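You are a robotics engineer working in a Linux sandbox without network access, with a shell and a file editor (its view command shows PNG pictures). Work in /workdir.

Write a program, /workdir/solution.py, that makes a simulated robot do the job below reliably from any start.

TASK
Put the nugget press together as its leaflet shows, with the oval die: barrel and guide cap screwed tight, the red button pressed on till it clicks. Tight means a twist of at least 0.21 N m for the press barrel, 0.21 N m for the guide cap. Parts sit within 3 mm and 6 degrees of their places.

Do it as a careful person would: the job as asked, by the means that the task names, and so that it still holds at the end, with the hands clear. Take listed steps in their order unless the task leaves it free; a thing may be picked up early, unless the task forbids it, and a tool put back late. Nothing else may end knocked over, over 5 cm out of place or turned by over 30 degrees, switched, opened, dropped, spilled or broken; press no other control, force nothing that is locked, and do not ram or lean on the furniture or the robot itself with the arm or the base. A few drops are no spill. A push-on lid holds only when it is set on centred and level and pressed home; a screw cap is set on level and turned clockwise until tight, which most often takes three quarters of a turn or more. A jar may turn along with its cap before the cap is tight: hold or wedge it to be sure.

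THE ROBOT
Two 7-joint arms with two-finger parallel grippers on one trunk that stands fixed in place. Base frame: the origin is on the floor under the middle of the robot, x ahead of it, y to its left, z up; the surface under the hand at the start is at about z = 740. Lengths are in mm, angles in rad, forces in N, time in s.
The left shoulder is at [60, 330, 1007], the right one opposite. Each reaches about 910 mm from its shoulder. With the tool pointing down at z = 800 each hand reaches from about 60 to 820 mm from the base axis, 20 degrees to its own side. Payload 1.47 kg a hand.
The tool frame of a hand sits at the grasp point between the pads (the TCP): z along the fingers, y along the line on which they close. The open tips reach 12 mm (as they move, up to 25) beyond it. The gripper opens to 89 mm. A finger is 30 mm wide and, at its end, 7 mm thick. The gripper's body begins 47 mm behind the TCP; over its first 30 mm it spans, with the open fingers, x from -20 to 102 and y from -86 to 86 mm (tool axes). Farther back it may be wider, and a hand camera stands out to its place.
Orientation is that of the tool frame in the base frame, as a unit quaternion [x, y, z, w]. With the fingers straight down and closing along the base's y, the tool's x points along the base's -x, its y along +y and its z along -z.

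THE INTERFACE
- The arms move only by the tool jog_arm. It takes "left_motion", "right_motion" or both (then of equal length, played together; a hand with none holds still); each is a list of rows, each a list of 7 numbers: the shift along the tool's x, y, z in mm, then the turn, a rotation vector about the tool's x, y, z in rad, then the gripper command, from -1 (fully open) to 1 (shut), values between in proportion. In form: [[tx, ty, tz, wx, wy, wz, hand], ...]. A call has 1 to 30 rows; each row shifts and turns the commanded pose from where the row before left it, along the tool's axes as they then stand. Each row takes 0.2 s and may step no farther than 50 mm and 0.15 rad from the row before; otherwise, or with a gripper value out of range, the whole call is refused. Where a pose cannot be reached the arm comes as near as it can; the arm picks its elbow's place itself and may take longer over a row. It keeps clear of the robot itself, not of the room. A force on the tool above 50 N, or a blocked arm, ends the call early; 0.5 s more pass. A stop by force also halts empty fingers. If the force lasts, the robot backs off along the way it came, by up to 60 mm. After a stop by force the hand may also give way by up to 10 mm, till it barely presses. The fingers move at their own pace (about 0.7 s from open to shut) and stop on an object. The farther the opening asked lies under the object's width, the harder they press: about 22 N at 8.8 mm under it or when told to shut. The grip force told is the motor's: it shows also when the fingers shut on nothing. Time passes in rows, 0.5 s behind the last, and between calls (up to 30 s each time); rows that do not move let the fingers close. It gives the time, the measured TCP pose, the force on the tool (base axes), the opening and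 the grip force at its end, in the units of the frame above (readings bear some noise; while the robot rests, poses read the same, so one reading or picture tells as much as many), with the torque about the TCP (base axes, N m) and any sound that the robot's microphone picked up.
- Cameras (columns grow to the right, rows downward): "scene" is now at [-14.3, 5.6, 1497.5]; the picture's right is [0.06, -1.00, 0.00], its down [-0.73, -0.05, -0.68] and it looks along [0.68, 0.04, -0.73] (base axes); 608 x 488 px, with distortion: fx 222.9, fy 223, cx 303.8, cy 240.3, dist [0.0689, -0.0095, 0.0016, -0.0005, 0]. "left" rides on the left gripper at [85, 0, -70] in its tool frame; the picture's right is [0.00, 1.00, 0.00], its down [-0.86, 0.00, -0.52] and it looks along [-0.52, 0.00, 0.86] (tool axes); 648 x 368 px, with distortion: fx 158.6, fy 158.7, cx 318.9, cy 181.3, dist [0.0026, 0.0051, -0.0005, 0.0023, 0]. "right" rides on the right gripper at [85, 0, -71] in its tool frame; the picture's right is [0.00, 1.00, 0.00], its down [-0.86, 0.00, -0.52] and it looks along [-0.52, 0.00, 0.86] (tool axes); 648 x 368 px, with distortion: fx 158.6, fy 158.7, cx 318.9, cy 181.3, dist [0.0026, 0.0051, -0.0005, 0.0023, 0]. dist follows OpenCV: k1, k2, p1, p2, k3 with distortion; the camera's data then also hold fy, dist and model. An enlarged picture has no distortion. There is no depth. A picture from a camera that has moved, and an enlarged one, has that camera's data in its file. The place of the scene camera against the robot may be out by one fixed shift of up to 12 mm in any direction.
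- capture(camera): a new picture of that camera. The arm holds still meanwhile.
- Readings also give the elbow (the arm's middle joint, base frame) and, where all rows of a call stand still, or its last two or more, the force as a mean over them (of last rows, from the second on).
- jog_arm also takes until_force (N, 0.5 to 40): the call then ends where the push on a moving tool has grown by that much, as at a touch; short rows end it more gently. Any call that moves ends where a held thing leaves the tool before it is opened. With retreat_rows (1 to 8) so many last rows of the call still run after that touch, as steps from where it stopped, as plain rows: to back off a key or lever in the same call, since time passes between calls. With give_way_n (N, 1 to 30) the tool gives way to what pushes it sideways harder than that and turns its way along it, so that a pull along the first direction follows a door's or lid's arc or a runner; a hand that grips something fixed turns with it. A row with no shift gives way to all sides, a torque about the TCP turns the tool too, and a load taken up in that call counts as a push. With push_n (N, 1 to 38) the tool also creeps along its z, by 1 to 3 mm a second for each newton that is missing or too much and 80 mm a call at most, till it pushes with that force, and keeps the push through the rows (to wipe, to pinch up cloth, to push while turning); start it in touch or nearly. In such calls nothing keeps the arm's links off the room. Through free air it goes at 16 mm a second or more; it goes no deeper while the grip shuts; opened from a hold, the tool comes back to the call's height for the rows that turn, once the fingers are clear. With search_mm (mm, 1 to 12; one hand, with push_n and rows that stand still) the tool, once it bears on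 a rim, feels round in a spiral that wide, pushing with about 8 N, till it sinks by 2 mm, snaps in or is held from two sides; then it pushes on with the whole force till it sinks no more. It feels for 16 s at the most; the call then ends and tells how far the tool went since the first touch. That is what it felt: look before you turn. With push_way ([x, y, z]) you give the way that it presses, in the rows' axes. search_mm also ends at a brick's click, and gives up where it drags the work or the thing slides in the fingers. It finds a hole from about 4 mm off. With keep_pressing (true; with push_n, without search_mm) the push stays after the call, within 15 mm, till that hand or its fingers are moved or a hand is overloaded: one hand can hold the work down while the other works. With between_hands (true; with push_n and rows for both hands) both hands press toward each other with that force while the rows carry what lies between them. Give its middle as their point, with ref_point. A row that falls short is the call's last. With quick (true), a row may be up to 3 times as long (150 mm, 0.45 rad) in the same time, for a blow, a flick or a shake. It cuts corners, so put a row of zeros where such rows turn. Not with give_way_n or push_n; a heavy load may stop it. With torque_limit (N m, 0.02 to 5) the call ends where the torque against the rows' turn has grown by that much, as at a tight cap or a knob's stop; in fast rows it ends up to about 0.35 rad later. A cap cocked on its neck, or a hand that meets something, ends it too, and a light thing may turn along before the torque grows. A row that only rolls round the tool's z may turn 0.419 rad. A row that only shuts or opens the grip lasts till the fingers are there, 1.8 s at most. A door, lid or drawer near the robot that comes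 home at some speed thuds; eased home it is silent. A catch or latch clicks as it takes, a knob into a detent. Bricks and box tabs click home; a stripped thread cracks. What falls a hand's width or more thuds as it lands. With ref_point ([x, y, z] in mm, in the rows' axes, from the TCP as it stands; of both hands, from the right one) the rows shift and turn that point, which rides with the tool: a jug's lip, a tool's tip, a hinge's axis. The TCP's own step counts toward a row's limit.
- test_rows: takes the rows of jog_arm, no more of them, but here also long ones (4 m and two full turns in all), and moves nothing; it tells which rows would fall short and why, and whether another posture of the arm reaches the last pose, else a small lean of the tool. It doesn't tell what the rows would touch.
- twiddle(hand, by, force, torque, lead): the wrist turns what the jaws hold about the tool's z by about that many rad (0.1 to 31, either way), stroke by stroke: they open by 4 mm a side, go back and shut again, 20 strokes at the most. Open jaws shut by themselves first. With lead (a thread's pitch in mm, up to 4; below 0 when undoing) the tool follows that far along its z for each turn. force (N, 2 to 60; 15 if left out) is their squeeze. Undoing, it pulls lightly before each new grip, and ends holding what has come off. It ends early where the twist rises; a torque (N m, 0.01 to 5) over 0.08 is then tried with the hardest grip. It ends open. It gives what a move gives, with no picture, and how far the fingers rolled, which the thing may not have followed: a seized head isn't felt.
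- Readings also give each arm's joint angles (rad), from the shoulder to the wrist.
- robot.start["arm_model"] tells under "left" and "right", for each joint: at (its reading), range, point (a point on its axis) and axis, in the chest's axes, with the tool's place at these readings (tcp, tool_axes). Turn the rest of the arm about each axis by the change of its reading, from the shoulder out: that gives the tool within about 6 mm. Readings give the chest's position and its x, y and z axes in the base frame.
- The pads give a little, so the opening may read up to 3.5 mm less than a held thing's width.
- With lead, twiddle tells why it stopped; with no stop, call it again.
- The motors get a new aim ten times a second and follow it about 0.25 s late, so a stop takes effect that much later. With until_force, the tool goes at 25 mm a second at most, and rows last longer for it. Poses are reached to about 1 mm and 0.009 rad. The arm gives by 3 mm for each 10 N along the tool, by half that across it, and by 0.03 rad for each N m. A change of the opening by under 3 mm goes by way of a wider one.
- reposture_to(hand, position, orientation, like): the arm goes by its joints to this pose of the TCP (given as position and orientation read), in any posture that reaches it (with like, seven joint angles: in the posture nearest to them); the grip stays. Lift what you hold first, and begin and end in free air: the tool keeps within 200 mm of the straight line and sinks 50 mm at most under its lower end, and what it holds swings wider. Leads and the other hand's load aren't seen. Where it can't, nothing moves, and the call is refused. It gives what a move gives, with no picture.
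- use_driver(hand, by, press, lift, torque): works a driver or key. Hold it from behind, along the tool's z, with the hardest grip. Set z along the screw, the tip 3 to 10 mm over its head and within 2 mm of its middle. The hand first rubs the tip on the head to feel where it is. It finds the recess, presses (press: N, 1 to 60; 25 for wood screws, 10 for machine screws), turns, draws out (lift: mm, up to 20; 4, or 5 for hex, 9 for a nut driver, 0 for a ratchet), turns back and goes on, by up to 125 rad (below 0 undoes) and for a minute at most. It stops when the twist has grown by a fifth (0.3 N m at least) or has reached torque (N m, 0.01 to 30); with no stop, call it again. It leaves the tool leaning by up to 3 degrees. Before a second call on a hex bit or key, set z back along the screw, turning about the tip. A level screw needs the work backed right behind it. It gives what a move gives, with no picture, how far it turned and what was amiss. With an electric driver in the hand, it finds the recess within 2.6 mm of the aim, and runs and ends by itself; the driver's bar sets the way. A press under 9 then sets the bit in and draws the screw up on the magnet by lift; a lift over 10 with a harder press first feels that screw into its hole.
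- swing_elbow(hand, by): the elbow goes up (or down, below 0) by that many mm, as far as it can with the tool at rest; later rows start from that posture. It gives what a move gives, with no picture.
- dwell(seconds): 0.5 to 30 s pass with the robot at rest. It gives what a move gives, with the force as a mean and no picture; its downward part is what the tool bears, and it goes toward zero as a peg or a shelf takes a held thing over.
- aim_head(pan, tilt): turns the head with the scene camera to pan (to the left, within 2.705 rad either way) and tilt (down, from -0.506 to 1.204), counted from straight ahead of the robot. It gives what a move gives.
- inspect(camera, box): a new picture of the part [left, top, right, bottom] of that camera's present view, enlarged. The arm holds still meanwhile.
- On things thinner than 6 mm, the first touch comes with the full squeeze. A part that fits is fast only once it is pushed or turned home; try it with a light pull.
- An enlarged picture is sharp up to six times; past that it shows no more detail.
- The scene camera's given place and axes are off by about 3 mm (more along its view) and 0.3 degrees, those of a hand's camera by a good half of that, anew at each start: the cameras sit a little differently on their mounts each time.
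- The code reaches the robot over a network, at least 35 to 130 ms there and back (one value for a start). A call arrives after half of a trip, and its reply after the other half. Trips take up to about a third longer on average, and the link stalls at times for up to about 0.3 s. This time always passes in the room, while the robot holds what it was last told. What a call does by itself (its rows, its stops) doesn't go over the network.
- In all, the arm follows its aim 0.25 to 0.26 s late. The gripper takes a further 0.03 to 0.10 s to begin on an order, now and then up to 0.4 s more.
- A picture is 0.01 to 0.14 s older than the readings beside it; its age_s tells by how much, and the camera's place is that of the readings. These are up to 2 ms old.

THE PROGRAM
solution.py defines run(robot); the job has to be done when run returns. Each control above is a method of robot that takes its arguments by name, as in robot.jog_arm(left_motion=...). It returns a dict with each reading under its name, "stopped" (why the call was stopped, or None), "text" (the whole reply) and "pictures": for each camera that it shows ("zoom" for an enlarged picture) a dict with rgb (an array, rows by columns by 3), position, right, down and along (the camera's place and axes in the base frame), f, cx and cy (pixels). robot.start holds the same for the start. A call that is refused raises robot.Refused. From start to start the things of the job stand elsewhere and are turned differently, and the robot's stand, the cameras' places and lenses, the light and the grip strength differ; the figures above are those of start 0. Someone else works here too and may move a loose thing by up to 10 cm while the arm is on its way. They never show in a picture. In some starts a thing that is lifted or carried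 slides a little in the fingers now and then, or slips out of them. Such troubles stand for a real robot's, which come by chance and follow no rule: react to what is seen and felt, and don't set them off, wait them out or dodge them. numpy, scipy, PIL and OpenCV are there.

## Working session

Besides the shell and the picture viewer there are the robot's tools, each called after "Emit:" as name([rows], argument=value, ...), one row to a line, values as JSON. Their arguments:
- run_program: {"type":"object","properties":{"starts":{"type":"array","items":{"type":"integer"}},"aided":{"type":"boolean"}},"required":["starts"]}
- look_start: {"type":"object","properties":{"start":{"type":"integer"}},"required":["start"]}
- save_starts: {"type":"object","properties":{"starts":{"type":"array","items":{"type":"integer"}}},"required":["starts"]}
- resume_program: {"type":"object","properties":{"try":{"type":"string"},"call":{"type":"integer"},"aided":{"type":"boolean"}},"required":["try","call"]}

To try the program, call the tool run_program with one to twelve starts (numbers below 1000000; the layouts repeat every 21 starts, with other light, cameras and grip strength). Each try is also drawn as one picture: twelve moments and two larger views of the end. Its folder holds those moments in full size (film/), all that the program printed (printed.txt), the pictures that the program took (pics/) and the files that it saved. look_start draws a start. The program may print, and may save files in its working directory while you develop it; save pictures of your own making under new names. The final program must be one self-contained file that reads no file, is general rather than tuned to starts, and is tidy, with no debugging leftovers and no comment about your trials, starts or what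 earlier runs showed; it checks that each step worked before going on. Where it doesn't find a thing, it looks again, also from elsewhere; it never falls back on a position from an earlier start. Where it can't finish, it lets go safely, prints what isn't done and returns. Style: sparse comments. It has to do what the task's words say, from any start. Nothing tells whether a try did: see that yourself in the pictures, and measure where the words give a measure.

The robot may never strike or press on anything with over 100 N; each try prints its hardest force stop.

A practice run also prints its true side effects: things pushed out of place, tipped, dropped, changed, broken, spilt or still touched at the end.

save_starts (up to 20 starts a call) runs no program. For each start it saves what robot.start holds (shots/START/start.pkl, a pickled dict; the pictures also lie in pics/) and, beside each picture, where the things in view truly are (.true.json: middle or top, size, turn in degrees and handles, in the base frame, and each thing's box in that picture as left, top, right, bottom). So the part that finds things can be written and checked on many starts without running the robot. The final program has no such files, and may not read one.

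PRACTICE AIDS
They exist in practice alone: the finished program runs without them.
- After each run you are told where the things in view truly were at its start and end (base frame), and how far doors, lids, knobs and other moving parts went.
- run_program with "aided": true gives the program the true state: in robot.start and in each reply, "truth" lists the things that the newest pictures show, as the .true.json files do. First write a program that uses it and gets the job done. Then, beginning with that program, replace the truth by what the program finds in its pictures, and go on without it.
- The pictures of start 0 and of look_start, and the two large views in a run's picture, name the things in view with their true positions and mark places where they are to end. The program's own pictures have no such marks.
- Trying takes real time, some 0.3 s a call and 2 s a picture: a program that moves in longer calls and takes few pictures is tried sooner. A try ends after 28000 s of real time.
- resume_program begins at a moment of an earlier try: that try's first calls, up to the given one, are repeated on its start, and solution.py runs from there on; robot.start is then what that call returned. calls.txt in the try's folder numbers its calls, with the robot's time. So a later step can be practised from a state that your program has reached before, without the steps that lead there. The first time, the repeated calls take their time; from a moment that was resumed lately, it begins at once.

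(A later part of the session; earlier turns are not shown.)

```bash
cd /workdir; ls; wc -l src/*.py; cat build.sh; cat src/a_geom.py src/b_models.py
```

```text
__pycache__
build.sh
dev
pics
runs
shots
solution.py
src
src_v1
src_v2a
src_v2b
src_v2c
start0
tr.py
  277 src/a_geom.py
   74 src/b_models.py
  414 src/c_vision.py
  290 src/d_motion.py
  217 src/e_bench.py
  196 src/f_plan.py
  381 src/g_job.py
 1849 total
#!/bin/bash
# build.sh dev [extra.py] | final
cd /workdir
if [ "$1" = final ]; then cat src/*.py | grep -v '# DBG$' > solution.py
else cat src/*.py dev/hooks.py $2 > solution.py; fi
python -m py_compile solution.py && wc -l solution.py
"""Assembles the nugget press: pan, oval die, barrel, piston, cap, sleeve, handle, button.

Things are found by fitting edge models to enlarged pictures. The press stands too far away for an
upright hand, so the hands work leaning forward, with their cameras looking down on what they hold.
Lengths are in mm and angles in degrees.
"""
import itertools
from collections import Counter
from contextlib import suppress
from dataclasses import dataclass, replace
from functools import cache, cached_property

import cv2
import numpy as np
from scipy.spatial.transform import Rotation

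TABLE = 740.0
SIDE = {"left": 1, "right": -1}


# ---------------------------------------------------------------- poses

def shift(x=0.0, y=0.0, z=0.0):
    pose = np.eye(4)
    pose[:3, 3] = x, y, z
    return pose


def spin(rotvec):
    pose = np.tile(np.eye(4), (*np.shape(rotvec)[:-1], 1, 1))
    pose[..., :3, :3] = Rotation.from_rotvec(rotvec, degrees=True).as_matrix()
    return pose


def yaw(angle):
    return spin(np.multiply.outer(angle, [0, 0, 1]))


def pitch(angle):
    return spin(np.multiply.outer(angle, [0, 1, 0]))


def inv(pose):
    return np.linalg.inv(pose)


def place(pose):
    return pose[..., :3, 3].copy()


def carry(pose, points):
    """Points moved by a pose, or by each of a stack of poses."""
    origin = place(pose) if pose.ndim == 2 else place(pose)[:, None]
    return np.asarray(points, float) @ pose[..., :3, :3].swapaxes(-1, -2) + origin


def about(point, turn):
    return shift(*point) @ turn @ shift(*-np.asarray(point, float))


def heading(pose):
    return np.degrees(np.arctan2(pose[1, 0], pose[0, 0]))


def tilt(pose):
    return np.degrees(np.arccos(np.clip(pose[..., 2, 2], -1, 1)))


def turn_between(a, b):
    return Rotation.from_matrix(a[:3, :3].T @ b[:3, :3]).as_rotvec(degrees=True)


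def blend(a, b, share):
    pose = a @ spin(np.multiply.outer(share, turn_between(a, b)))
    pose[..., :3, 3] = place(a) + np.multiply.outer(share, place(b) - place(a))
    return pose


def raised(pose, height):
    return shift(z=height) @ pose


def turned(pose, pivot, angle):
    return about(pivot, yaw(angle)) @ pose


def wrap(angle, period=360):
    return (angle + period / 2) % period - period / 2


def ramp(value, start, full):
    return np.clip((value - start) / (full - start), 0, 1)


def norm(vectors):
    return np.linalg.norm(vectors, axis=-1)


def unit(vectors):
    return vectors / np.maximum(norm(vectors), 1e-9)[..., None]


# ---------------------------------------------------------------- shapes
# A shape has a signed distance and edges: rows of point, tangent and the radius it is rounded by.

def loop(outline, z, spacing, radius=0.0):
    closed = np.vstack([outline, outline[:1]])
    along = np.r_[0, np.cumsum(norm(np.diff(closed, axis=0)))]
    at = np.linspace(0, along[-1], max(16, int(along[-1] / spacing)), endpoint=False)

    def sample(s):
        s = s % along[-1]
        return np.c_[np.interp(s, along, closed[:, 0]), np.interp(s, along, closed[:, 1]), np.full(len(s), z)]

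    return np.c_[sample(at), unit(sample(at + 0.5) - sample(at - 0.5)), np.full(len(at), radius)]


def ellipse(a, b):
    t = np.linspace(0, 2 * np.pi, 180, endpoint=False)
    return np.c_[a * np.cos(t), b * np.sin(t)]


def extruded(flat, z, z0, z1):
    high = np.abs(z - (z0 + z1) / 2) - (z1 - z0) / 2
    return np.minimum(np.maximum(flat, high), 0) + np.hypot(np.maximum(flat, 0), np.maximum(high, 0))


class Lathe:
    """A closed (radius, height) profile, turned. Corners listed in `faint` give no edge."""

    def __init__(self, *profile, faint=()):
        self.profile, self.faint = np.array(profile, float), faint

    def distance(self, p):
        r, z = np.hypot(p[..., 0], p[..., 1]), p[..., 2]
        least, inside = np.inf, False
        for (r0, z0), (r1, z1) in zip(self.profile, np.roll(self.profile, -1, 0)):
            if r0 == r1 == 0:
                continue
            t = np.clip(((r - r0) * (r1 - r0) + (z - z0) * (z1 - z0)) / ((r1 - r0) ** 2 + (z1 - z0) ** 2), 0, 1)
            least = np.minimum(least, np.hypot(r - r0 - t * (r1 - r0), z - z0 - t * (z1 - z0)))
            if z0 != z1:
                inside = inside ^ (((z0 > z) != (z1 > z)) & (r < r0 + (z - z0) * (r1 - r0) / (z1 - z0)))
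        return np.where(inside, -least, least)

    def edges(self, spacing):
        rows = [loop(ellipse(r, r), z, spacing) for i, (r, z) in enumerate(self.profile)
                if r > 0 and i not in self.faint]
        for (r0, z0), (r1, z1) in zip(self.profile, self.profile[1:]):
            if r0 == r1 > 0 and z1 > z0:
                rows += [[[0, 0, z, 0, 0, 1, r0]] for z in np.arange(z0 + spacing / 2, z1, spacing)]
        return np.vstack(rows)


class Slab:
    """A box with its upright corners rounded by `corner`, all edges by `fillet` and its foot drawn in by `taper`."""

    def __init__(self, x, y, z, corner=0.0, fillet=0.0, taper=0.0, faint=()):
        self.middle, self.faint = np.array([np.mean(x), np.mean(y)]), faint
        self.corner, self.fillet, self.taper, self.z = max(corner, fillet), fillet, taper, z
        self.core = np.array([np.ptp(x), np.ptp(y)]) / 2 - self.corner

    def distance(self, p):
        q, z = np.abs(p[..., :2] - self.middle) - self.core, p[..., 2]
        flat = norm(np.maximum(q, 0)) + np.minimum(q.max(-1), 0) - self.corner + self.fillet
        flat += self.taper * ramp(z, *self.z[::-1])
        return extruded(flat, z, self.z[0] + self.fillet, self.z[1] - self.fillet) - self.fillet

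    def edges(self, spacing):
        t = np.radians(np.arange(2.5, 360, 5))
        ring, radius = np.c_[np.cos(t), np.sin(t)], self.corner - self.fillet + 1e-3
        levels = (self.z[0] + self.fillet, radius - self.taper), (self.z[1] - self.fillet, radius)
        return np.vstack([loop(self.middle + np.sign(ring) * self.core + ring * r, z, spacing, self.fillet)
                          for i, (z, r) in enumerate(levels) if i not in self.faint])


class Bore:
    """An upright hole of elliptic section."""

    def __init__(self, a, b, z):
        self.a, self.b, self.z = a, b, z

    def distance(self, p):
        flat = (np.hypot(p[..., 0] / self.a, p[..., 1] / self.b) - 1) * min(self.a, self.b)
        return extruded(flat, p[..., 2], self.z[0] - 2, self.z[1] + 2)

    def edges(self, spacing):
        return np.vstack([loop(ellipse(self.a, self.b), z, spacing / 2) for z in self.z])


class Thing:
    """A rigid thing with its origin on its axis, at its foot.

    `paint` gives colours at points of its skin, `marks` those that show only while it lies about.
    `period` is the turn after which it looks the same again, 0 if it is round; it `flips` if it has no right way up.
    """

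    def __init__(self, name, solids, holes=(), paint=(), marks=(), period=0, flips=False, spacing=3.0):
        self.name, self.solids, self.holes, self.spacing = name, solids, holes, spacing
        self.paint, self.marks, self.period, self.flips = paint, marks, period, flips
        edges = np.vstack([shape.edges(spacing) for shape in (*solids, *holes)])
        rounded = edges[edges[:, 6] > 0]
        self.edges = np.vstack([edges, rounded * [1, 1, 1, 1, 1, 1, -1]])
        reach = np.abs(edges[:, 6:]) * np.sqrt(1 - np.minimum(edges[:, 3:6] ** 2, 1))
        self.low, self.high = (edges[:, :3] - reach).min(0), (edges[:, :3] + reach).max(0)
        self.middle, self.radius = (self.low + self.high) / 2, norm(self.high - self.low) / 2

    def distance(self, p):
        d = np.min([solid.distance(p) for solid in self.solids], 0)
        for hole in self.holes:
            d = np.maximum(d, -hole.distance(p))
        return d

    @cached_property
    def skin(self):
        """Points all over the surface, in random order, so that the first few stand for all."""
        points = filled(zip(self.low, self.high), self.spacing / 2)
        return np.random.default_rng(0).permutation(points[np.abs(self.distance(points)) < self.spacing / 4])

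    def tidy(self, pose):
        """Of the poses that look alike, the one that is the right way up and has its y axis level."""
        if self.flips and tilt(pose) > 90:
            pose = pose @ about(self.middle, pitch(180))
        if not self.period and 3 < tilt(pose) < 177:
            pose = pose @ yaw(np.degrees(np.arctan2(-pose[2, 1], -pose[2, 0])))
        return pose


def dots(radius, z, count=12):
    t = np.linspace(0, 2 * np.pi, count, endpoint=False)
    return [(radius * np.cos(a), radius * np.sin(a), z) for a in t]


def lattice(xs, ys, zs):
    return np.stack(np.meshgrid(xs, ys, zs, indexing="ij"), -1).reshape(-1, 3).astype(float)


def filled(box, spacing):
    return lattice(*(np.linspace(low, high, int(np.ceil((high - low) / spacing)) + 1) for low, high in box))


def faces(boxes, spacing):
    """Points all over the faces of boxes."""
    blocks = [(filled(box, spacing), np.array(box)) for box in boxes]
    return np.vstack([points[np.any(points[..., None] == box, axis=(1, 2))] for points, box in blocks])


def clearance(points, things, enough=30):
    """The least distance from the points to the (thing, pose) pairs, if that is less than enough."""
    for thing, pose in things:
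        local = carry(inv(pose), points)
        local = local[np.all((local > thing.low - enough) & (local < thing.high + enough), 1)]
        if len(local):
            enough = min(enough, thing.distance(local).min())
    return enough


class Relief:
    """The heights of the things on the table, on a 2 mm grid, each widened by a margin."""

    def __init__(self, things, margin=0):
        self.heights = np.full((550, 800), TABLE, np.float32)
        for thing, pose in things:
            points = carry(pose, thing.skin)
            np.maximum.at(self.heights, self.cells(points), points[:, 2])
        self.heights = cv2.dilate(self.heights, cv2.getStructuringElement(cv2.MORPH_ELLIPSE, (margin | 1,) * 2))

    @staticmethod
    def cells(points):
        return np.clip(points[..., 0] / 2, 0, 549).astype(int), np.clip(points[..., 1] / 2 + 400, 0, 799).astype(int)

    def under(self, points):
        return self.heights[self.cells(points)]

    def rise(self, points):
        """How far a set of points has to rise to rest on top."""
        return np.max(self.under(points) - points[..., 2], -1)

# ---------------------------------------------------------------- the kit

STAND = Thing("stand", [
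    Lathe((21, 46), (41, 46), (43, 48), (43, 62), (41, 64), (30.7, 64), (28.7, 62), (28.7, 55), (27.1, 55),
          (27.1, 50), (21, 50), faint=(0, 6, 7, 8)),
    Slab((-75, 55), (-65, 65), (0, 14), 16, 2),
    Slab((-15, 15), (41, 56), (10, 62), 2, 2), Slab((-15, 15), (-56, -41), (10, 62), 2, 2)],
    paint=[("red", dots(35, 64) + list(lattice([-62, -50], [-52, 52], [14])))], period=360, spacing=4)
PAN = Thing("catch pan",
            [Slab((-42, 42), (-37.8, 37.8), (0, 20.7), 8.5, taper=3.2),
             Slab((-62, -40.2), (-12, 12), (11.5, 12.5), faint=(0,)),
             Slab((-68.8, -61.5), (-13.8, 13.8), (6.5, 23), 1.5, 1.5)],
            [Slab((-41, 41), (-36.8, 36.8), (1, 20.7), 7.5, taper=3.2, faint=(0,)),
             Slab((-35.5, 35.5), (-33.5, 33.5), (2.2, 23), 3.7, faint=(1,))],
            [("black", lattice([-66, -64], [-9, 0, 9], [23]))],
            [("steel", [*lattice([-20, 20], [-20, 20], [2]), *lattice([-55, -49], [-5, 5], [12.5])])], period=360)
DIE = Thing("oval die", [Lathe((0, 0), (26.5, 0), (26.5, 6), (0, 6))], [Bore(19, 13.2, (0, 6))],
            [("yellow", dots(23, 6))], [("plain", dots(4, 3, 6))], period=180, flips=True)
NOODLE_DIE = Thing("noodle die", DIE.solids, paint=DIE.paint, flips=True)
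BOARD = Thing("die board", [Slab((-85, 85), (-36, 36), (0, 7), 1, 1), Slab((-78, 78), (15, 21), (6, 14.5)),
                            Slab((-78, 78), (-21, -15), (6, 14.5))],
              paint=[("wood", lattice([-75, 0, 75], [-30, 30], [7]))], period=180, spacing=6)
BARREL = Thing("barrel", [Lathe((25.5, 0), (27.5, 0), (27.5, 8), (29.5, 10), (29.5, 26), (28, 27.7), (28, 65),
                                (27, 66), (25.5, 66), faint=(2, 3, 6))],
               paint=[("steel", dots(26, 66) + dots(28, 45))])
PISTON = Thing("piston", [Lathe((0, 0), (23, 0), (24, 1), (24, 14), (5, 14), (5, 120), (3.4, 122), (0, 122),
                                faint=(1,))],
               marks=[("white", dots(17, 14))])
CAP = Thing("guide cap", [Lathe((28.5, 0), (31.3, 0), (31.3, 10.7), (29.6, 12.5), (17, 12.5), (17, 25), (16, 26),
                                (5.5, 26), (5.5, 9), (28.5, 9), faint=(4, 5))],
            paint=[("black", dots(24, 12.5) + dots(11, 26))])
SLEEVE = Thing("sleeve", [Lathe((6.6, 0), (9.5, 0), (9.5, 14), (6.6, 14), (5.6, 13), (5.6, 1))],
               paint=[("green", dots(8, 14) + dots(9.5, 7))], flips=True, spacing=1.5)
HANDLE = Thing("handle", [Slab((-54, 54), (-11.1, 11.1), (0, 14), 8, 3)], [Bore(5.6, 5.6, (0, 14))],
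               [("wood", lattice([-44, -28, -12, 12, 28, 44], [-5, 5], [13]))], [("dark", dots(2, 14, 4))],
               period=180, flips=True)
BUTTON = Thing("button", [Lathe((5.5, 0), (10.5, 0), (10.5, 12), (8, 15.5), (0, 15.5), (0, 10), (5.5, 10))],
               paint=[("red", dots(5, 15.5, 6) + dots(10.5, 6))], spacing=1.5)
LEAFLET = Thing("leaflet", [Slab((0, 310), (-213, 213), (-3, 0), faint=(0,))],
                [Slab((7.5, 303), (-203.7, 203.7), (-0.1, 0), faint=(0,))], period=360, spacing=7)
NEIGHBOURS = Thing("other kits", [Slab((-260, 130), (-600, -300), (0, 45)), Slab((-260, 130), (275, 600), (0, 45)),
                                  Slab((-260, 130), (385, 600), (0, 105))], spacing=50)
TABLES = Thing("tables", [Slab((-232, 130), (-600, 600), (-90, 0)), Slab((-600, 130), (-600, -265), (-90, 0))],
               spacing=50)


# ---------------------------------------------------------------- the hand

def tip_depth(opening):
    return np.interp(opening, [20, 40, 60, 75, 89], [25, 23.5, 20, 16.5, 12])


def finger_boxes(opening):
    y, z = opening / 2, tip_depth(opening)
    half = [((-15, 15), (y, y + 7), (z - 38, z)), ((-9, 9), (y + 7, y + 14), (z - 40, z - 7)),
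            ((-14, 14), (y + 1, y + 22), (z - 56, z - 38)), ((-8, 8), (y + 14, y + 43), (z - 85, z - 48))]
    return half + [(x, (-y[1], -y[0]), z) for x, y, z in half]


PALM = [((-22, 22), (-46, 46), (-80, -47)), ((-36, 36), (-46, 46), (-150, -80))]
FITTINGS = [((66, 103), (-15, 15), (-100, -55)), ((-53, -22), (-16, 16), (-112, -76))]
WRIST = [((-45, 45), (-45, 45), (-290, -150)), ((-118, -45), (-42, 42), (-289, -205))]
WRIST_SKIN = faces(WRIST, 25)


@cache
def hand_skin(opening, spacing=10):
    return np.vstack([faces(finger_boxes(opening) + PALM + FITTINGS, spacing), WRIST_SKIN])


@cache
def hand_corners(opening):
    return faces(finger_boxes(opening) + PALM + FITTINGS, 200)
```

```bash
cd /workdir; cat src/c_vision.py
```

```text
# ---------------------------------------------------------------- seeing

FLAT, FREE, PLAY = np.array([[5, 5, 0, 0, 0, 8], [3, 3, 2, 5, 5, 8], [0.2, 0.2, 0.2, 0, 0, 0]])


def pixel(picture, local):
    """Where points given in a camera's own axes fall in its full, distorted picture."""
    x, y = (local[..., :2] / local[..., 2:]).T
    k1, k2, p1, p2, k3 = picture["dist"]
    r2 = x * x + y * y
    gain = 1 + r2 * (k1 + r2 * (k2 + r2 * k3))
    x, y = x * gain + 2 * p1 * x * y + p2 * (r2 + 2 * x * x), y * gain + 2 * p2 * x * y + p1 * (r2 + 2 * y * y)
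    return np.array([picture["cx"] + picture["f"] * x, picture["cy"] + picture["f"] * y]).T


def camera_pose(picture):
    pose = shift(*picture["position"])
    pose[:3, :3] = Rotation.from_matrix(np.c_[picture["right"], picture["down"], picture["along"]]).as_matrix()
    return pose


def hidden(eye, hands, points, things, own=None):
    """Which points lie behind one of the (tool, opening) hands or one of the (thing, pose) pairs."""
    rays = unit(eye - points)
    blocked = np.zeros(len(points), bool)
    for tool, opening in hands:
        start, way = carry(inv(tool), points)[:, None], (rays @ tool[:3, :3])[:, None] + 1e-9
        boxes = np.array(finger_boxes(opening) + PALM)
        ends = (boxes[..., 0] - 0.8 - start) / way, (boxes[..., 1] + 0.8 - start) / way
        enter, leave = np.minimum(*ends).max(-1), np.maximum(*ends).min(-1)
        blocked |= np.any((leave > np.maximum(enter, 0)) & (enter < norm(eye - points)[:, None]), 1)
    for thing, pose in things:
        start, way = carry(inv(pose), points), rays @ pose[:3, :3]
        nearest = np.maximum(np.sum((thing.middle - start) * way, 1), 0)
        todo = np.flatnonzero(~blocked & (norm(start + way * nearest[:, None] - thing.middle) < thing.radius))
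        end = np.minimum(nearest + thing.radius, norm(eye - points))
        gone = np.maximum(nearest - thing.radius, 0) + (0 if thing is own else 1.5)
        margin = -0.2 if thing is own else 0.3
        while len(todo):
            d = thing.distance(start[todo] + way[todo] * gone[todo, None])
            blocked[todo[d < margin]] = True
            gone[todo] += np.maximum(d, 0.8)
            todo = todo[(d >= margin) & (gone[todo] < end[todo])]
    return blocked


class View:
    """An enlarged picture from a camera at `carrier @ mount`, with the hands that may hide things in it."""

    def __init__(self, picture, camera, carrier, mount, hands=()):
        self.camera, self.carrier, self.hands, self.grey = camera, carrier, hands, None
        self.pose = carrier @ mount
        self.f, self.centre = picture["f"], np.array([picture["cx"], picture["cy"]])
        self.rgb = np.asarray(picture["rgb"], np.float32)
        self.size = np.array(self.rgb.shape[1::-1])
        self.smooth = cv2.GaussianBlur(np.log(self.rgb + 25), (0, 0), 0.8)
        self.maps = {"new": np.ones(self.rgb.shape[:2], np.float32)}

    def project(self, points):
        local = (points - self.pose[:3, 3]) @ self.pose[:3, :3]
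        return local[..., :2] / np.maximum(local[..., 2:], 1) * self.f + self.centre

    def scale(self, point):
        return self.f / max((point - self.pose[:3, 3]) @ self.pose[:3, 2], 1)

    def shows(self, uv, border=3):
        return np.all((uv >= border) & (uv < self.size - border - 1), -1)

    def sample(self, image, points, offsets, *layer):
        """The image's values at the points, with a row for each offset; 0 outside of the picture."""
        points = ((points - self.pose[:3, 3]) @ self.pose[:3, :3]).T.astype(np.float32)
        offsets = (offsets @ self.pose[:3, :3]).T.astype(np.float32)
        x, y, z = points[:, None] + offsets[..., None]
        gain = np.float32(self.f) / np.maximum(z, 1)
        u, v = ((a * gain + np.float32(c + 0.5)).astype(np.int32) for a, c in zip((x, y), self.centre))
        shown = (u >= 0) & (v >= 0) & (u < self.size[0]) & (v < self.size[1])
        return image[(*layer, v * shown, u * shown)] * shown

    def table_colour(self, point):
        """The colour of the grey table round a point, to which all other colours are referred."""
        points = lattice(np.arange(-140, 100, 8), np.arange(-200, 201, 8), [0]) + [*point[:2], TABLE]
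        uv = self.project(points[~self.hidden(points, ())])
        colours = self.rgb[tuple(uv[self.shows(uv)].astype(int).T[::-1])]
        if len(colours) < 20:
            colours = self.rgb[::8, ::8].reshape(-1, 3)
        saturation = np.ptp(colours, axis=1) / (colours.max(1) + 1)
        return np.median(colours[saturation <= np.median(saturation)], 0) + 1

    def colour(self, name):
        if name not in self.maps:
            rgb = cv2.GaussianBlur(self.rgb, (0, 0), 1.2) / self.grey
            hue, sat, val = cv2.split(cv2.cvtColor(rgb.astype(np.float32), cv2.COLOR_RGB2HSV))

            def tint(middle, width, least):
                return ramp(np.abs(wrap(hue - middle)), width + 8, width) * ramp(sat, least - 0.12, least)

            pale, shade = ramp(sat, 0.42, 0.28), self.smooth.mean(-1)
            size = max(3, int(5 * self.f / (self.pose[2, 3] - TABLE) * abs(self.pose[2, 2])) | 1)
            spotted = cv2.morphologyEx(shade, cv2.MORPH_BLACKHAT, np.ones((size + 2, size + 2), np.uint8))
            self.maps.update(red=tint(0, 10, 0.4), green=tint(135, 35, 0.27), yellow=tint(44, 12, 0.36),
                             wood=tint(32, 10, 0.3), steel=pale, white=pale * ramp(val, 0.85, 1.15),
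                             black=ramp(val, 0.85, 0.6) * ramp(sat, 0.6, 0.45), dark=ramp(val, 0.85, 0.6),
                             plain=ramp(cv2.dilate(spotted, np.ones((size, size), np.uint8)), 0.3, 0.12))
        return self.maps[name]

    def edge_maps(self, blur):
        """For eight directions, from 0 to 255: how much each pixel looks like an edge across that direction."""
        blur = 2.0 ** round(np.log2(max(blur, 1)))
        if blur not in self.maps:
            gx, gy = (cv2.Sobel(self.smooth, cv2.CV_32F, *d) / 8 for d in ((1, 0), (0, 1)))
            slopes = np.array([norm(gx * np.cos(a) + gy * np.sin(a)) for a in np.arange(8) * np.pi / 8], np.float32)
            strength = slopes / (slopes + 0.03)
            strength = np.uint8(255 * np.maximum(strength - np.roll(strength, 4, 0), 0))
            spread = np.ones((int(blur) // 2 * 2 + 1,) * 2, np.uint8)
            self.maps[blur] = np.array([cv2.GaussianBlur(cv2.dilate(s, spread), (0, 0), blur / 2) for s in strength])
        return self.maps[blur]

    def compare(self, earlier):
        """Makes "new" a colour: that of whatever has changed since an earlier picture of the same place."""
        change = cv2.GaussianBlur(self.smooth - earlier, (0, 0), 1.3)
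        change -= np.median(change, (0, 1))
        self.maps["new"] = cv2.dilate(ramp(np.abs(change).max(-1), 0.06, 0.14), np.ones((3, 3), np.uint8))

    def hidden(self, points, things, own=None):
        return hidden(place(self.pose), self.hands, points, things, own)

    def outline(self, thing, pose, others=(), every=1):
        """The edge points of a thing that nothing hides, with their pixels and their normals in the picture."""
        edges = thing.edges[::every]
        points, tangents = carry(pose, edges[:, :3]), edges[:, 3:6] @ pose[:3, :3].T
        across = np.cross(tangents, points - place(self.pose))
        radius, away = edges[:, 6:], np.maximum(norm(across), 1e-6)[:, None]
        sine = np.clip(radius / away, -1, 1)
        points = points + radius * (across * np.sqrt(1 - sine ** 2) + np.cross(tangents, across) * sine) / away
        uv = self.project(points)
        slanted = away[:, 0] > np.maximum(0.15 * norm(points - place(self.pose)), 1.2 * np.abs(radius[:, 0]))
        keep = np.flatnonzero(slanted & (points[:, 2] > TABLE - 3))
        keep = keep[~self.hidden(points[keep], [(thing, pose), *others], thing)]
        run = unit(self.project(points[keep] + 0.1 * tangents[keep]) - uv[keep])
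        return points[keep], uv[keep], np.c_[-run[:, 1], run[:, 0]]

    def nearest_edges(self, uv, normals, reach):
        """How far along its normal each pixel is from the best edge near it, and how clear that edge is."""
        steps = np.arange(-np.ceil(reach) - 1.5, np.ceil(reach) + 1.6, 0.5)
        profile = 0
        for side in (-2, 0, 2):
            at = uv[:, None] + normals[:, None] * steps[:, None] + side * (normals[:, None, ::-1] * [1, -1])
            profile = profile + cv2.remap(self.smooth, at.astype(np.float32), None, cv2.INTER_LINEAR,
                                          borderMode=cv2.BORDER_REPLICATE) / 3
        slope, steps = norm(profile[:, 2:] - profile[:, :-2]), steps[1:-1]
        before, here, after = slope[:, :-2], slope[:, 1:-1], slope[:, 2:]
        clear = np.where((here >= before) & (here > after), here ** 2 / (here ** 2 + 0.04 ** 2), 0)
        pick = np.arange(len(uv)), np.argmax(clear * np.exp(-(steps[1:-1] / reach) ** 2), 1)
        nudge = 0.25 * (before - after)[pick] / np.minimum((before - 2 * here + after)[pick], -1e-6)
        return steps[1:-1][pick[1]] + np.clip(nudge, -0.5, 0.5), clear[pick] * self.shows(uv)

    def pull(self, thing, pose, others, reach):
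        """Edge points, the way in space that each is measured along, their misses in mm and their weights."""
        points, uv, normals = self.outline(thing, pose, others)
        if not len(points):
            return points, points, np.zeros(0), np.zeros(0)
        scale = self.scale(points.mean(0))
        reach = max(reach * scale, 1.5)
        miss, clear = self.nearest_edges(uv, normals, reach)
        ways = np.stack([np.sum((self.project(points + 0.1 * axis) - uv) * normals, 1) for axis in np.eye(3)], 1)
        weight = clear / (1 + (2.5 * miss / reach) ** 2) ** 2 / (0.25 ** 2 + (1 / scale) ** 2)
        return points, ways / 0.1 / scale, miss / scale, weight

    def bulk(self, thing, pose):
        """From 0 to 1: the weight of a match, which is less where a thing shows only its end or its rim."""
        ray, scatter = unit(place(self.pose) - place(pose)) @ pose[:3, :3], np.cov(thing.skin[:200].T)
        return (ray @ np.linalg.solve(scatter, ray) * np.linalg.eigvalsh(scatter)[0]) ** (1 / 8)

    def painted(self, paint, pose, others=(), offsets=np.zeros((1, 3))):
        """The share of a thing's visible paint that has the right colour, at each of the offsets."""
        share = np.ones(len(offsets))
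        for name, points in paint:
            points = carry(pose, points)
            points = points[~self.hidden(points, others)]
            if len(points):
                share *= self.sample(self.colour(name), points, offsets).mean(1)
        return share

    def scan(self, thing, pose, offsets, grain, others=(), marks=()):
        """How well a thing matches the picture when it is shifted by each of the offsets."""
        score = self.painted([*thing.paint, *marks], pose, others, offsets)
        worth = np.flatnonzero(score > 0.35)
        points, _, normals = self.outline(thing, pose, others, 3) if len(worth) else ([], [], [])
        result = np.zeros(len(offsets))
        if len(points) >= 8:
            bins = np.round(np.arctan2(normals[:, 1], normals[:, 0]) / np.pi * 8).astype(int) % 8
            maps = self.edge_maps(grain * self.scale(points.mean(0)))
            hits = self.sample(maps, points, offsets[worth], bins)
            result[worth] = hits.sum(1) / 255 / (len(points) + 6) * (0.5 + 0.5 * score[worth])
        return result

    def match(self, thing, pose, others=()):
        """From 0 to 1: how much of a thing's outline lies on edges, given that its colour is there."""
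        points, uv, normals = self.outline(thing, pose, others)
        if len(points) < 15:
            return 0.0
        near = max(0.3 * self.scale(points.mean(0)), 0.8)
        miss, clear = self.nearest_edges(uv, normals, 1.5 * near)
        return float(np.sum(clear * (np.abs(miss) < near)) / (len(points) + 10)
                     * ramp(self.painted(thing.paint, pose, others)[0], 0.1, 0.6))


def sensitivity(points, ways, frame):
    """How each measure changes with shifts along, and turns about, the axes of a frame."""
    axes = frame[:3, :3]
    return np.c_[ways @ axes, np.radians(np.cross(points - place(frame), ways) @ axes)]


def nudged(frame, step):
    return frame @ shift(*step[:3]) @ spin(step[3:])


def refine(views, thing, pose, slack, others=(), axes=None, reaches=(1.8, 1.2, 0.8, 0.5, 0.5)):
    """Fits a thing's pose. `slack` tells how far it may be out along and about the axes (the base's by default)."""
    prior, total = np.diag(1 / np.maximum(slack, 1e-3) ** 2), np.zeros(6)
    for reach in reaches:
        frame = np.eye(4) if axes is None else axes.copy()
        frame[:3, 3] = carry(pose, thing.middle)
        normal, rhs = prior.copy(), -prior @ total
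        for view in views:
            points, ways, miss, weight = view.pull(thing, pose, others, reach)
            rows = sensitivity(points, ways, frame)
            normal += (rows.T * weight) @ rows
            rhs += (rows.T * weight) @ miss
        step = np.linalg.solve(normal, rhs)
        total += step
        pose = nudged(frame, step) @ inv(frame) @ pose
    return pose


def best(results):
    return max(results, key=lambda result: result[0], default=(0.0, None))


def agreement(views, thing, pose, others):
    """The mean match of a pose in the views, which may be out by a little against each other."""
    poses = [refine([view], thing, pose, PLAY, others, reaches=[0.7] * (len(views) > 1)) for view in views]
    return np.mean([view.match(thing, pose, others) for view, pose in zip(views, poses)])


def best_of(views, thing, starts, slack, others=(), axes=None):
    """Refines each of the starting poses and gives the best (match, pose)."""
    poses = [refine(views, thing, pose, slack, others, axes) for pose in starts]
    return best((agreement(views, thing, pose, others), pose) for pose in poses)


def spread(x, y, z, grain):
    return lattice(*(grain * np.arange(-np.ceil(half / grain), np.ceil(half / grain) + 1) for half in (x, y, z)))


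def peaks(views, thing, pose, offsets, grain, others=(), count=1, marks=()):
    """The best few (score, pose) among the shifts of a pose."""
    scores, found = np.mean([view.scan(thing, pose, offsets, grain, others, marks) for view in views], 0), []
    while len(found) < count and scores.max() > 0:
        offset = offsets[scores.argmax()]
        found.append((scores.max(), shift(*offset) @ pose))
        scores[norm(offsets - offset) < 3 * grain] = 0
    return found


def ranked(results):
    return [pose for _, pose in sorted(results, key=lambda result: -result[0])]


def vacant(thing, pose, others):
    """Whether a thing would be clear of the others, and not be mistaken for one of them."""
    for other, at in others:
        apart = carry(at, other.middle) - carry(pose, thing.middle)
        if norm(apart * [0.2, 0.2, 1] if other.solids is thing.solids else apart) < 4:
            return False
    return clearance(carry(pose, thing.edges[:, :3]), others, 0) > -2.5 - (tilt(pose) > 3) * thing.radius / 10


def shortlist(results, thing, others, at_one_place):
    """The best dozen poses that are vacant."""
    poses = []
    for pose in ranked(results):
        gaps = [norm(carry(pose, thing.middle) - carry(other, thing.middle)) for other in poses]
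        if sum(gap < 6 + thing.radius / 4 for gap in gaps) < at_one_place and vacant(thing, pose, others):
            poses.append(pose)
        if len(poses) == 12:
            break
    return poses


def tiles(view, middle, span, grain):
    """Cuts an area into patches in which a thing looks alike: their centres, and the offsets that fill one."""
    counts = np.ceil(10 * np.asarray(span) / norm(place(view.pose) - middle) - 0.5).clip(1).astype(int)
    half = np.asarray(span) / counts
    centres = lattice(*(size * np.arange(1 - count, count, 2) for size, count in zip(half, counts)), [0])
    return centres + [*middle[:2], 0], spread(*half, 0, grain)


def upright(thing, z=TABLE, within=180):
    if not thing.period:
        return [shift(z=z)]
    within, step = min(within, thing.period / 2), min(12.0, 280 / thing.radius)
    return list(shift(z=z) @ yaw(np.linspace(-within, within, 2 * int(within / step + 0.9) + 1)))


def search(view, thing, rests, middle, span, others=()):
    """The best (match, pose) of a thing within `span` (x, y) of `middle`; `rests` are its poses at the origin."""
    grain = 2.0 if thing.radius < 50 else 3.0
    centres, offsets = tiles(view, middle, span, grain)
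    found = [result for centre, rest in itertools.product(centres, rests)
             for result in peaks([view], thing, shift(*centre) @ rest, offsets, grain,
                                 others if max(span) < 30 else (), 3, thing.marks)]
    coarse = shortlist(found, thing, others, 3)
    fine = [result for pose in coarse for result in peaks([view], thing, pose, spread(4, 4, 0, 0.7), 0.7, others, 2)]
    return best_of([view], thing, ranked(fine)[:5] + coarse[:1], FLAT, others)


@cache
def tumbles(thing):
    """All ways in which a thing may lie, with its middle at the origin, each with the points of its underside."""
    found = []
    for angle in range(0, 46 if thing is PAN else 91 if thing.flips else 181, 15):
        ways = np.linspace(0, 360, max(1, round(24 * np.sin(np.radians(angle)))), endpoint=False)
        for way, twist in itertools.product(ways, range(0, thing.period or 1, 15)):
            pose = yaw(way) @ pitch(angle) @ yaw(twist - way) @ shift(*-thing.middle)
            points = carry(pose, thing.skin[:3000])
            points = points[np.argsort(points[:, 2])]
            lowest = np.unique(np.floor(points[:, :2] / (thing.radius / 6)) @ [1, 1000], return_index=True)[1]
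            found.append((pose, points[lowest].astype(np.float32)))
    return found


def climb(views, thing, pose, others):
    """Turns and shifts a pose, in ever smaller steps, for as long as it matches better."""
    for grain in np.geomspace(max(thing.radius / 14, 1), 0.7, 3 if thing.radius > 25 else 2):
        offsets = spread(2 * grain, 2 * grain, grain, grain)
        turns = spin(np.vstack([np.zeros(3), np.eye(3), -np.eye(3)]) * 100 * grain / thing.radius)
        score = 0
        for _ in range(4):
            better, moved = best(result for turn in turns for result in peaks(
                views, thing, about(carry(pose, thing.middle), turn) @ pose, offsets, grain, others))
            if better < score + 0.004:
                break
            score, pose = better, moved
    return pose


def sway(offsets, gaps):
    """How far a thing's middle could sink by tipping over, from its points' offsets and the gaps under them."""
    return -np.min([np.max(offsets[:, :2] @ way - gaps, -1) for way in ellipse(0.35, 0.35)[::30]], 0)


def steadiness(thing, pose, others):
    """From 0 to 1: whether a thing could rest in a pose, neither afloat nor sunk into something."""
    points = carry(pose, thing.skin[:1500])
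    gaps = np.min([points[:, 2] - TABLE, *(other.distance(carry(inv(at), points)) for other, at in others)], 0)
    off = max(abs(gaps.min()), sway(points - carry(pose, thing.middle), gaps) - thing.radius / 25)
    return ramp(off, 9, 3)


def rummage(views, thing, middle, span, others):
    """Like search, for a thing that may have fallen on anything, any way up; gives all (match, pose) worth a look."""
    relief, grain, near = Relief(others, 3), max(2.0, thing.radius / 14), max(span) < 60
    centres, offsets = tiles(views[0], middle, span, grain)
    traces, found, fresh = [], [], [("new", thing.skin[:24])]
    for view in views:
        trace = view.colour("new") * (view.colour(thing.paint[0][0]) if thing.paint else 1)
        trace = cv2.erode(trace, np.ones((3, 3), np.uint8))
        traces.append(cv2.dilate(trace, np.ones((int(1.4 * thing.radius * view.scale(middle)),) * 2, np.uint8)))
    for centre in centres:
        spots = centre + offsets
        spots[:, 2] = relief.under(spots) + thing.radius / 3
        traced = sum(view.sample(trace, spots, np.zeros((1, 3)))[0] for view, trace in zip(views, traces)) > 0.7
        spots = spots[traced, :2].astype(np.float32)
        for pose, underside in tumbles(thing) if len(spots) else ():
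            gaps = underside[:, 2] - relief.under(underside[:, :2] + spots[:, None])
            heights = -gaps.min(1)
            rests = np.c_[spots, heights][sway(underside, gaps + heights[:, None]) < 2 + thing.radius / 25]
            if len(rests):
                mean = np.median(rests, 0)
                found += [(score * views[0].bulk(thing, at), at) for score, at in peaks(
                    views, thing, shift(*mean) @ pose, rests - mean, grain, others if near else (), 2, fresh)]
    results = [best_of(views, thing, [climb(views, thing, pose, others)], FREE if len(views) > 1 else FLAT, others)
               for pose in shortlist(found, thing, others, 12 if near else 3)]
    return [(match * views[0].painted(fresh, pose, others)[0] * max(view.bulk(thing, pose) for view in views)
             * (0.4 + 0.6 * steadiness(thing, pose, others)), pose) for match, pose in results]


def calibrate(sightings, thing, pose, mounts):
    """Fits a thing's place together with the cameras' mounts, from views and the pose that each one suggests."""
    cameras = sorted({view.camera for view in sightings})
    prior = np.diag(1 / np.maximum(np.r_[4 * FLAT, np.tile([3, 3, 4, 0.2, 0.2, 0.2], len(cameras))], 1e-3) ** 2)
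    total = np.zeros(len(prior))
    for reach in (0.7, 1.0, 0.7, 0.5, 0.5):
        normal, rhs = prior.copy(), -prior @ total
        for view, seen in sightings.items():
            seen = pose if total.any() else seen
            points, ways, miss, weight = view.pull(thing, seen, (), reach)
            miss = miss + np.sum(ways * (points - carry(pose @ inv(seen), points)), 1)
            rows = np.zeros((len(points), len(prior)))
            column = 6 + 6 * cameras.index(view.camera)
            rows[:, :6] = sensitivity(points, ways, pose)
            rows[:, column:column + 6] = -sensitivity(points, ways, view.pose)
            normal += (rows.T * weight) @ rows
            rhs += (rows.T * weight) @ miss
        step = np.linalg.solve(normal, rhs)
        total += step
        pose = nudged(pose, step[:6])
        for camera, part in zip(cameras, step[6:].reshape(-1, 6)):
            mounts[camera] = nudged(mounts[camera], part)
        for view in sightings:
            view.pose = view.carrier @ mounts[view.camera]
    return pose
```

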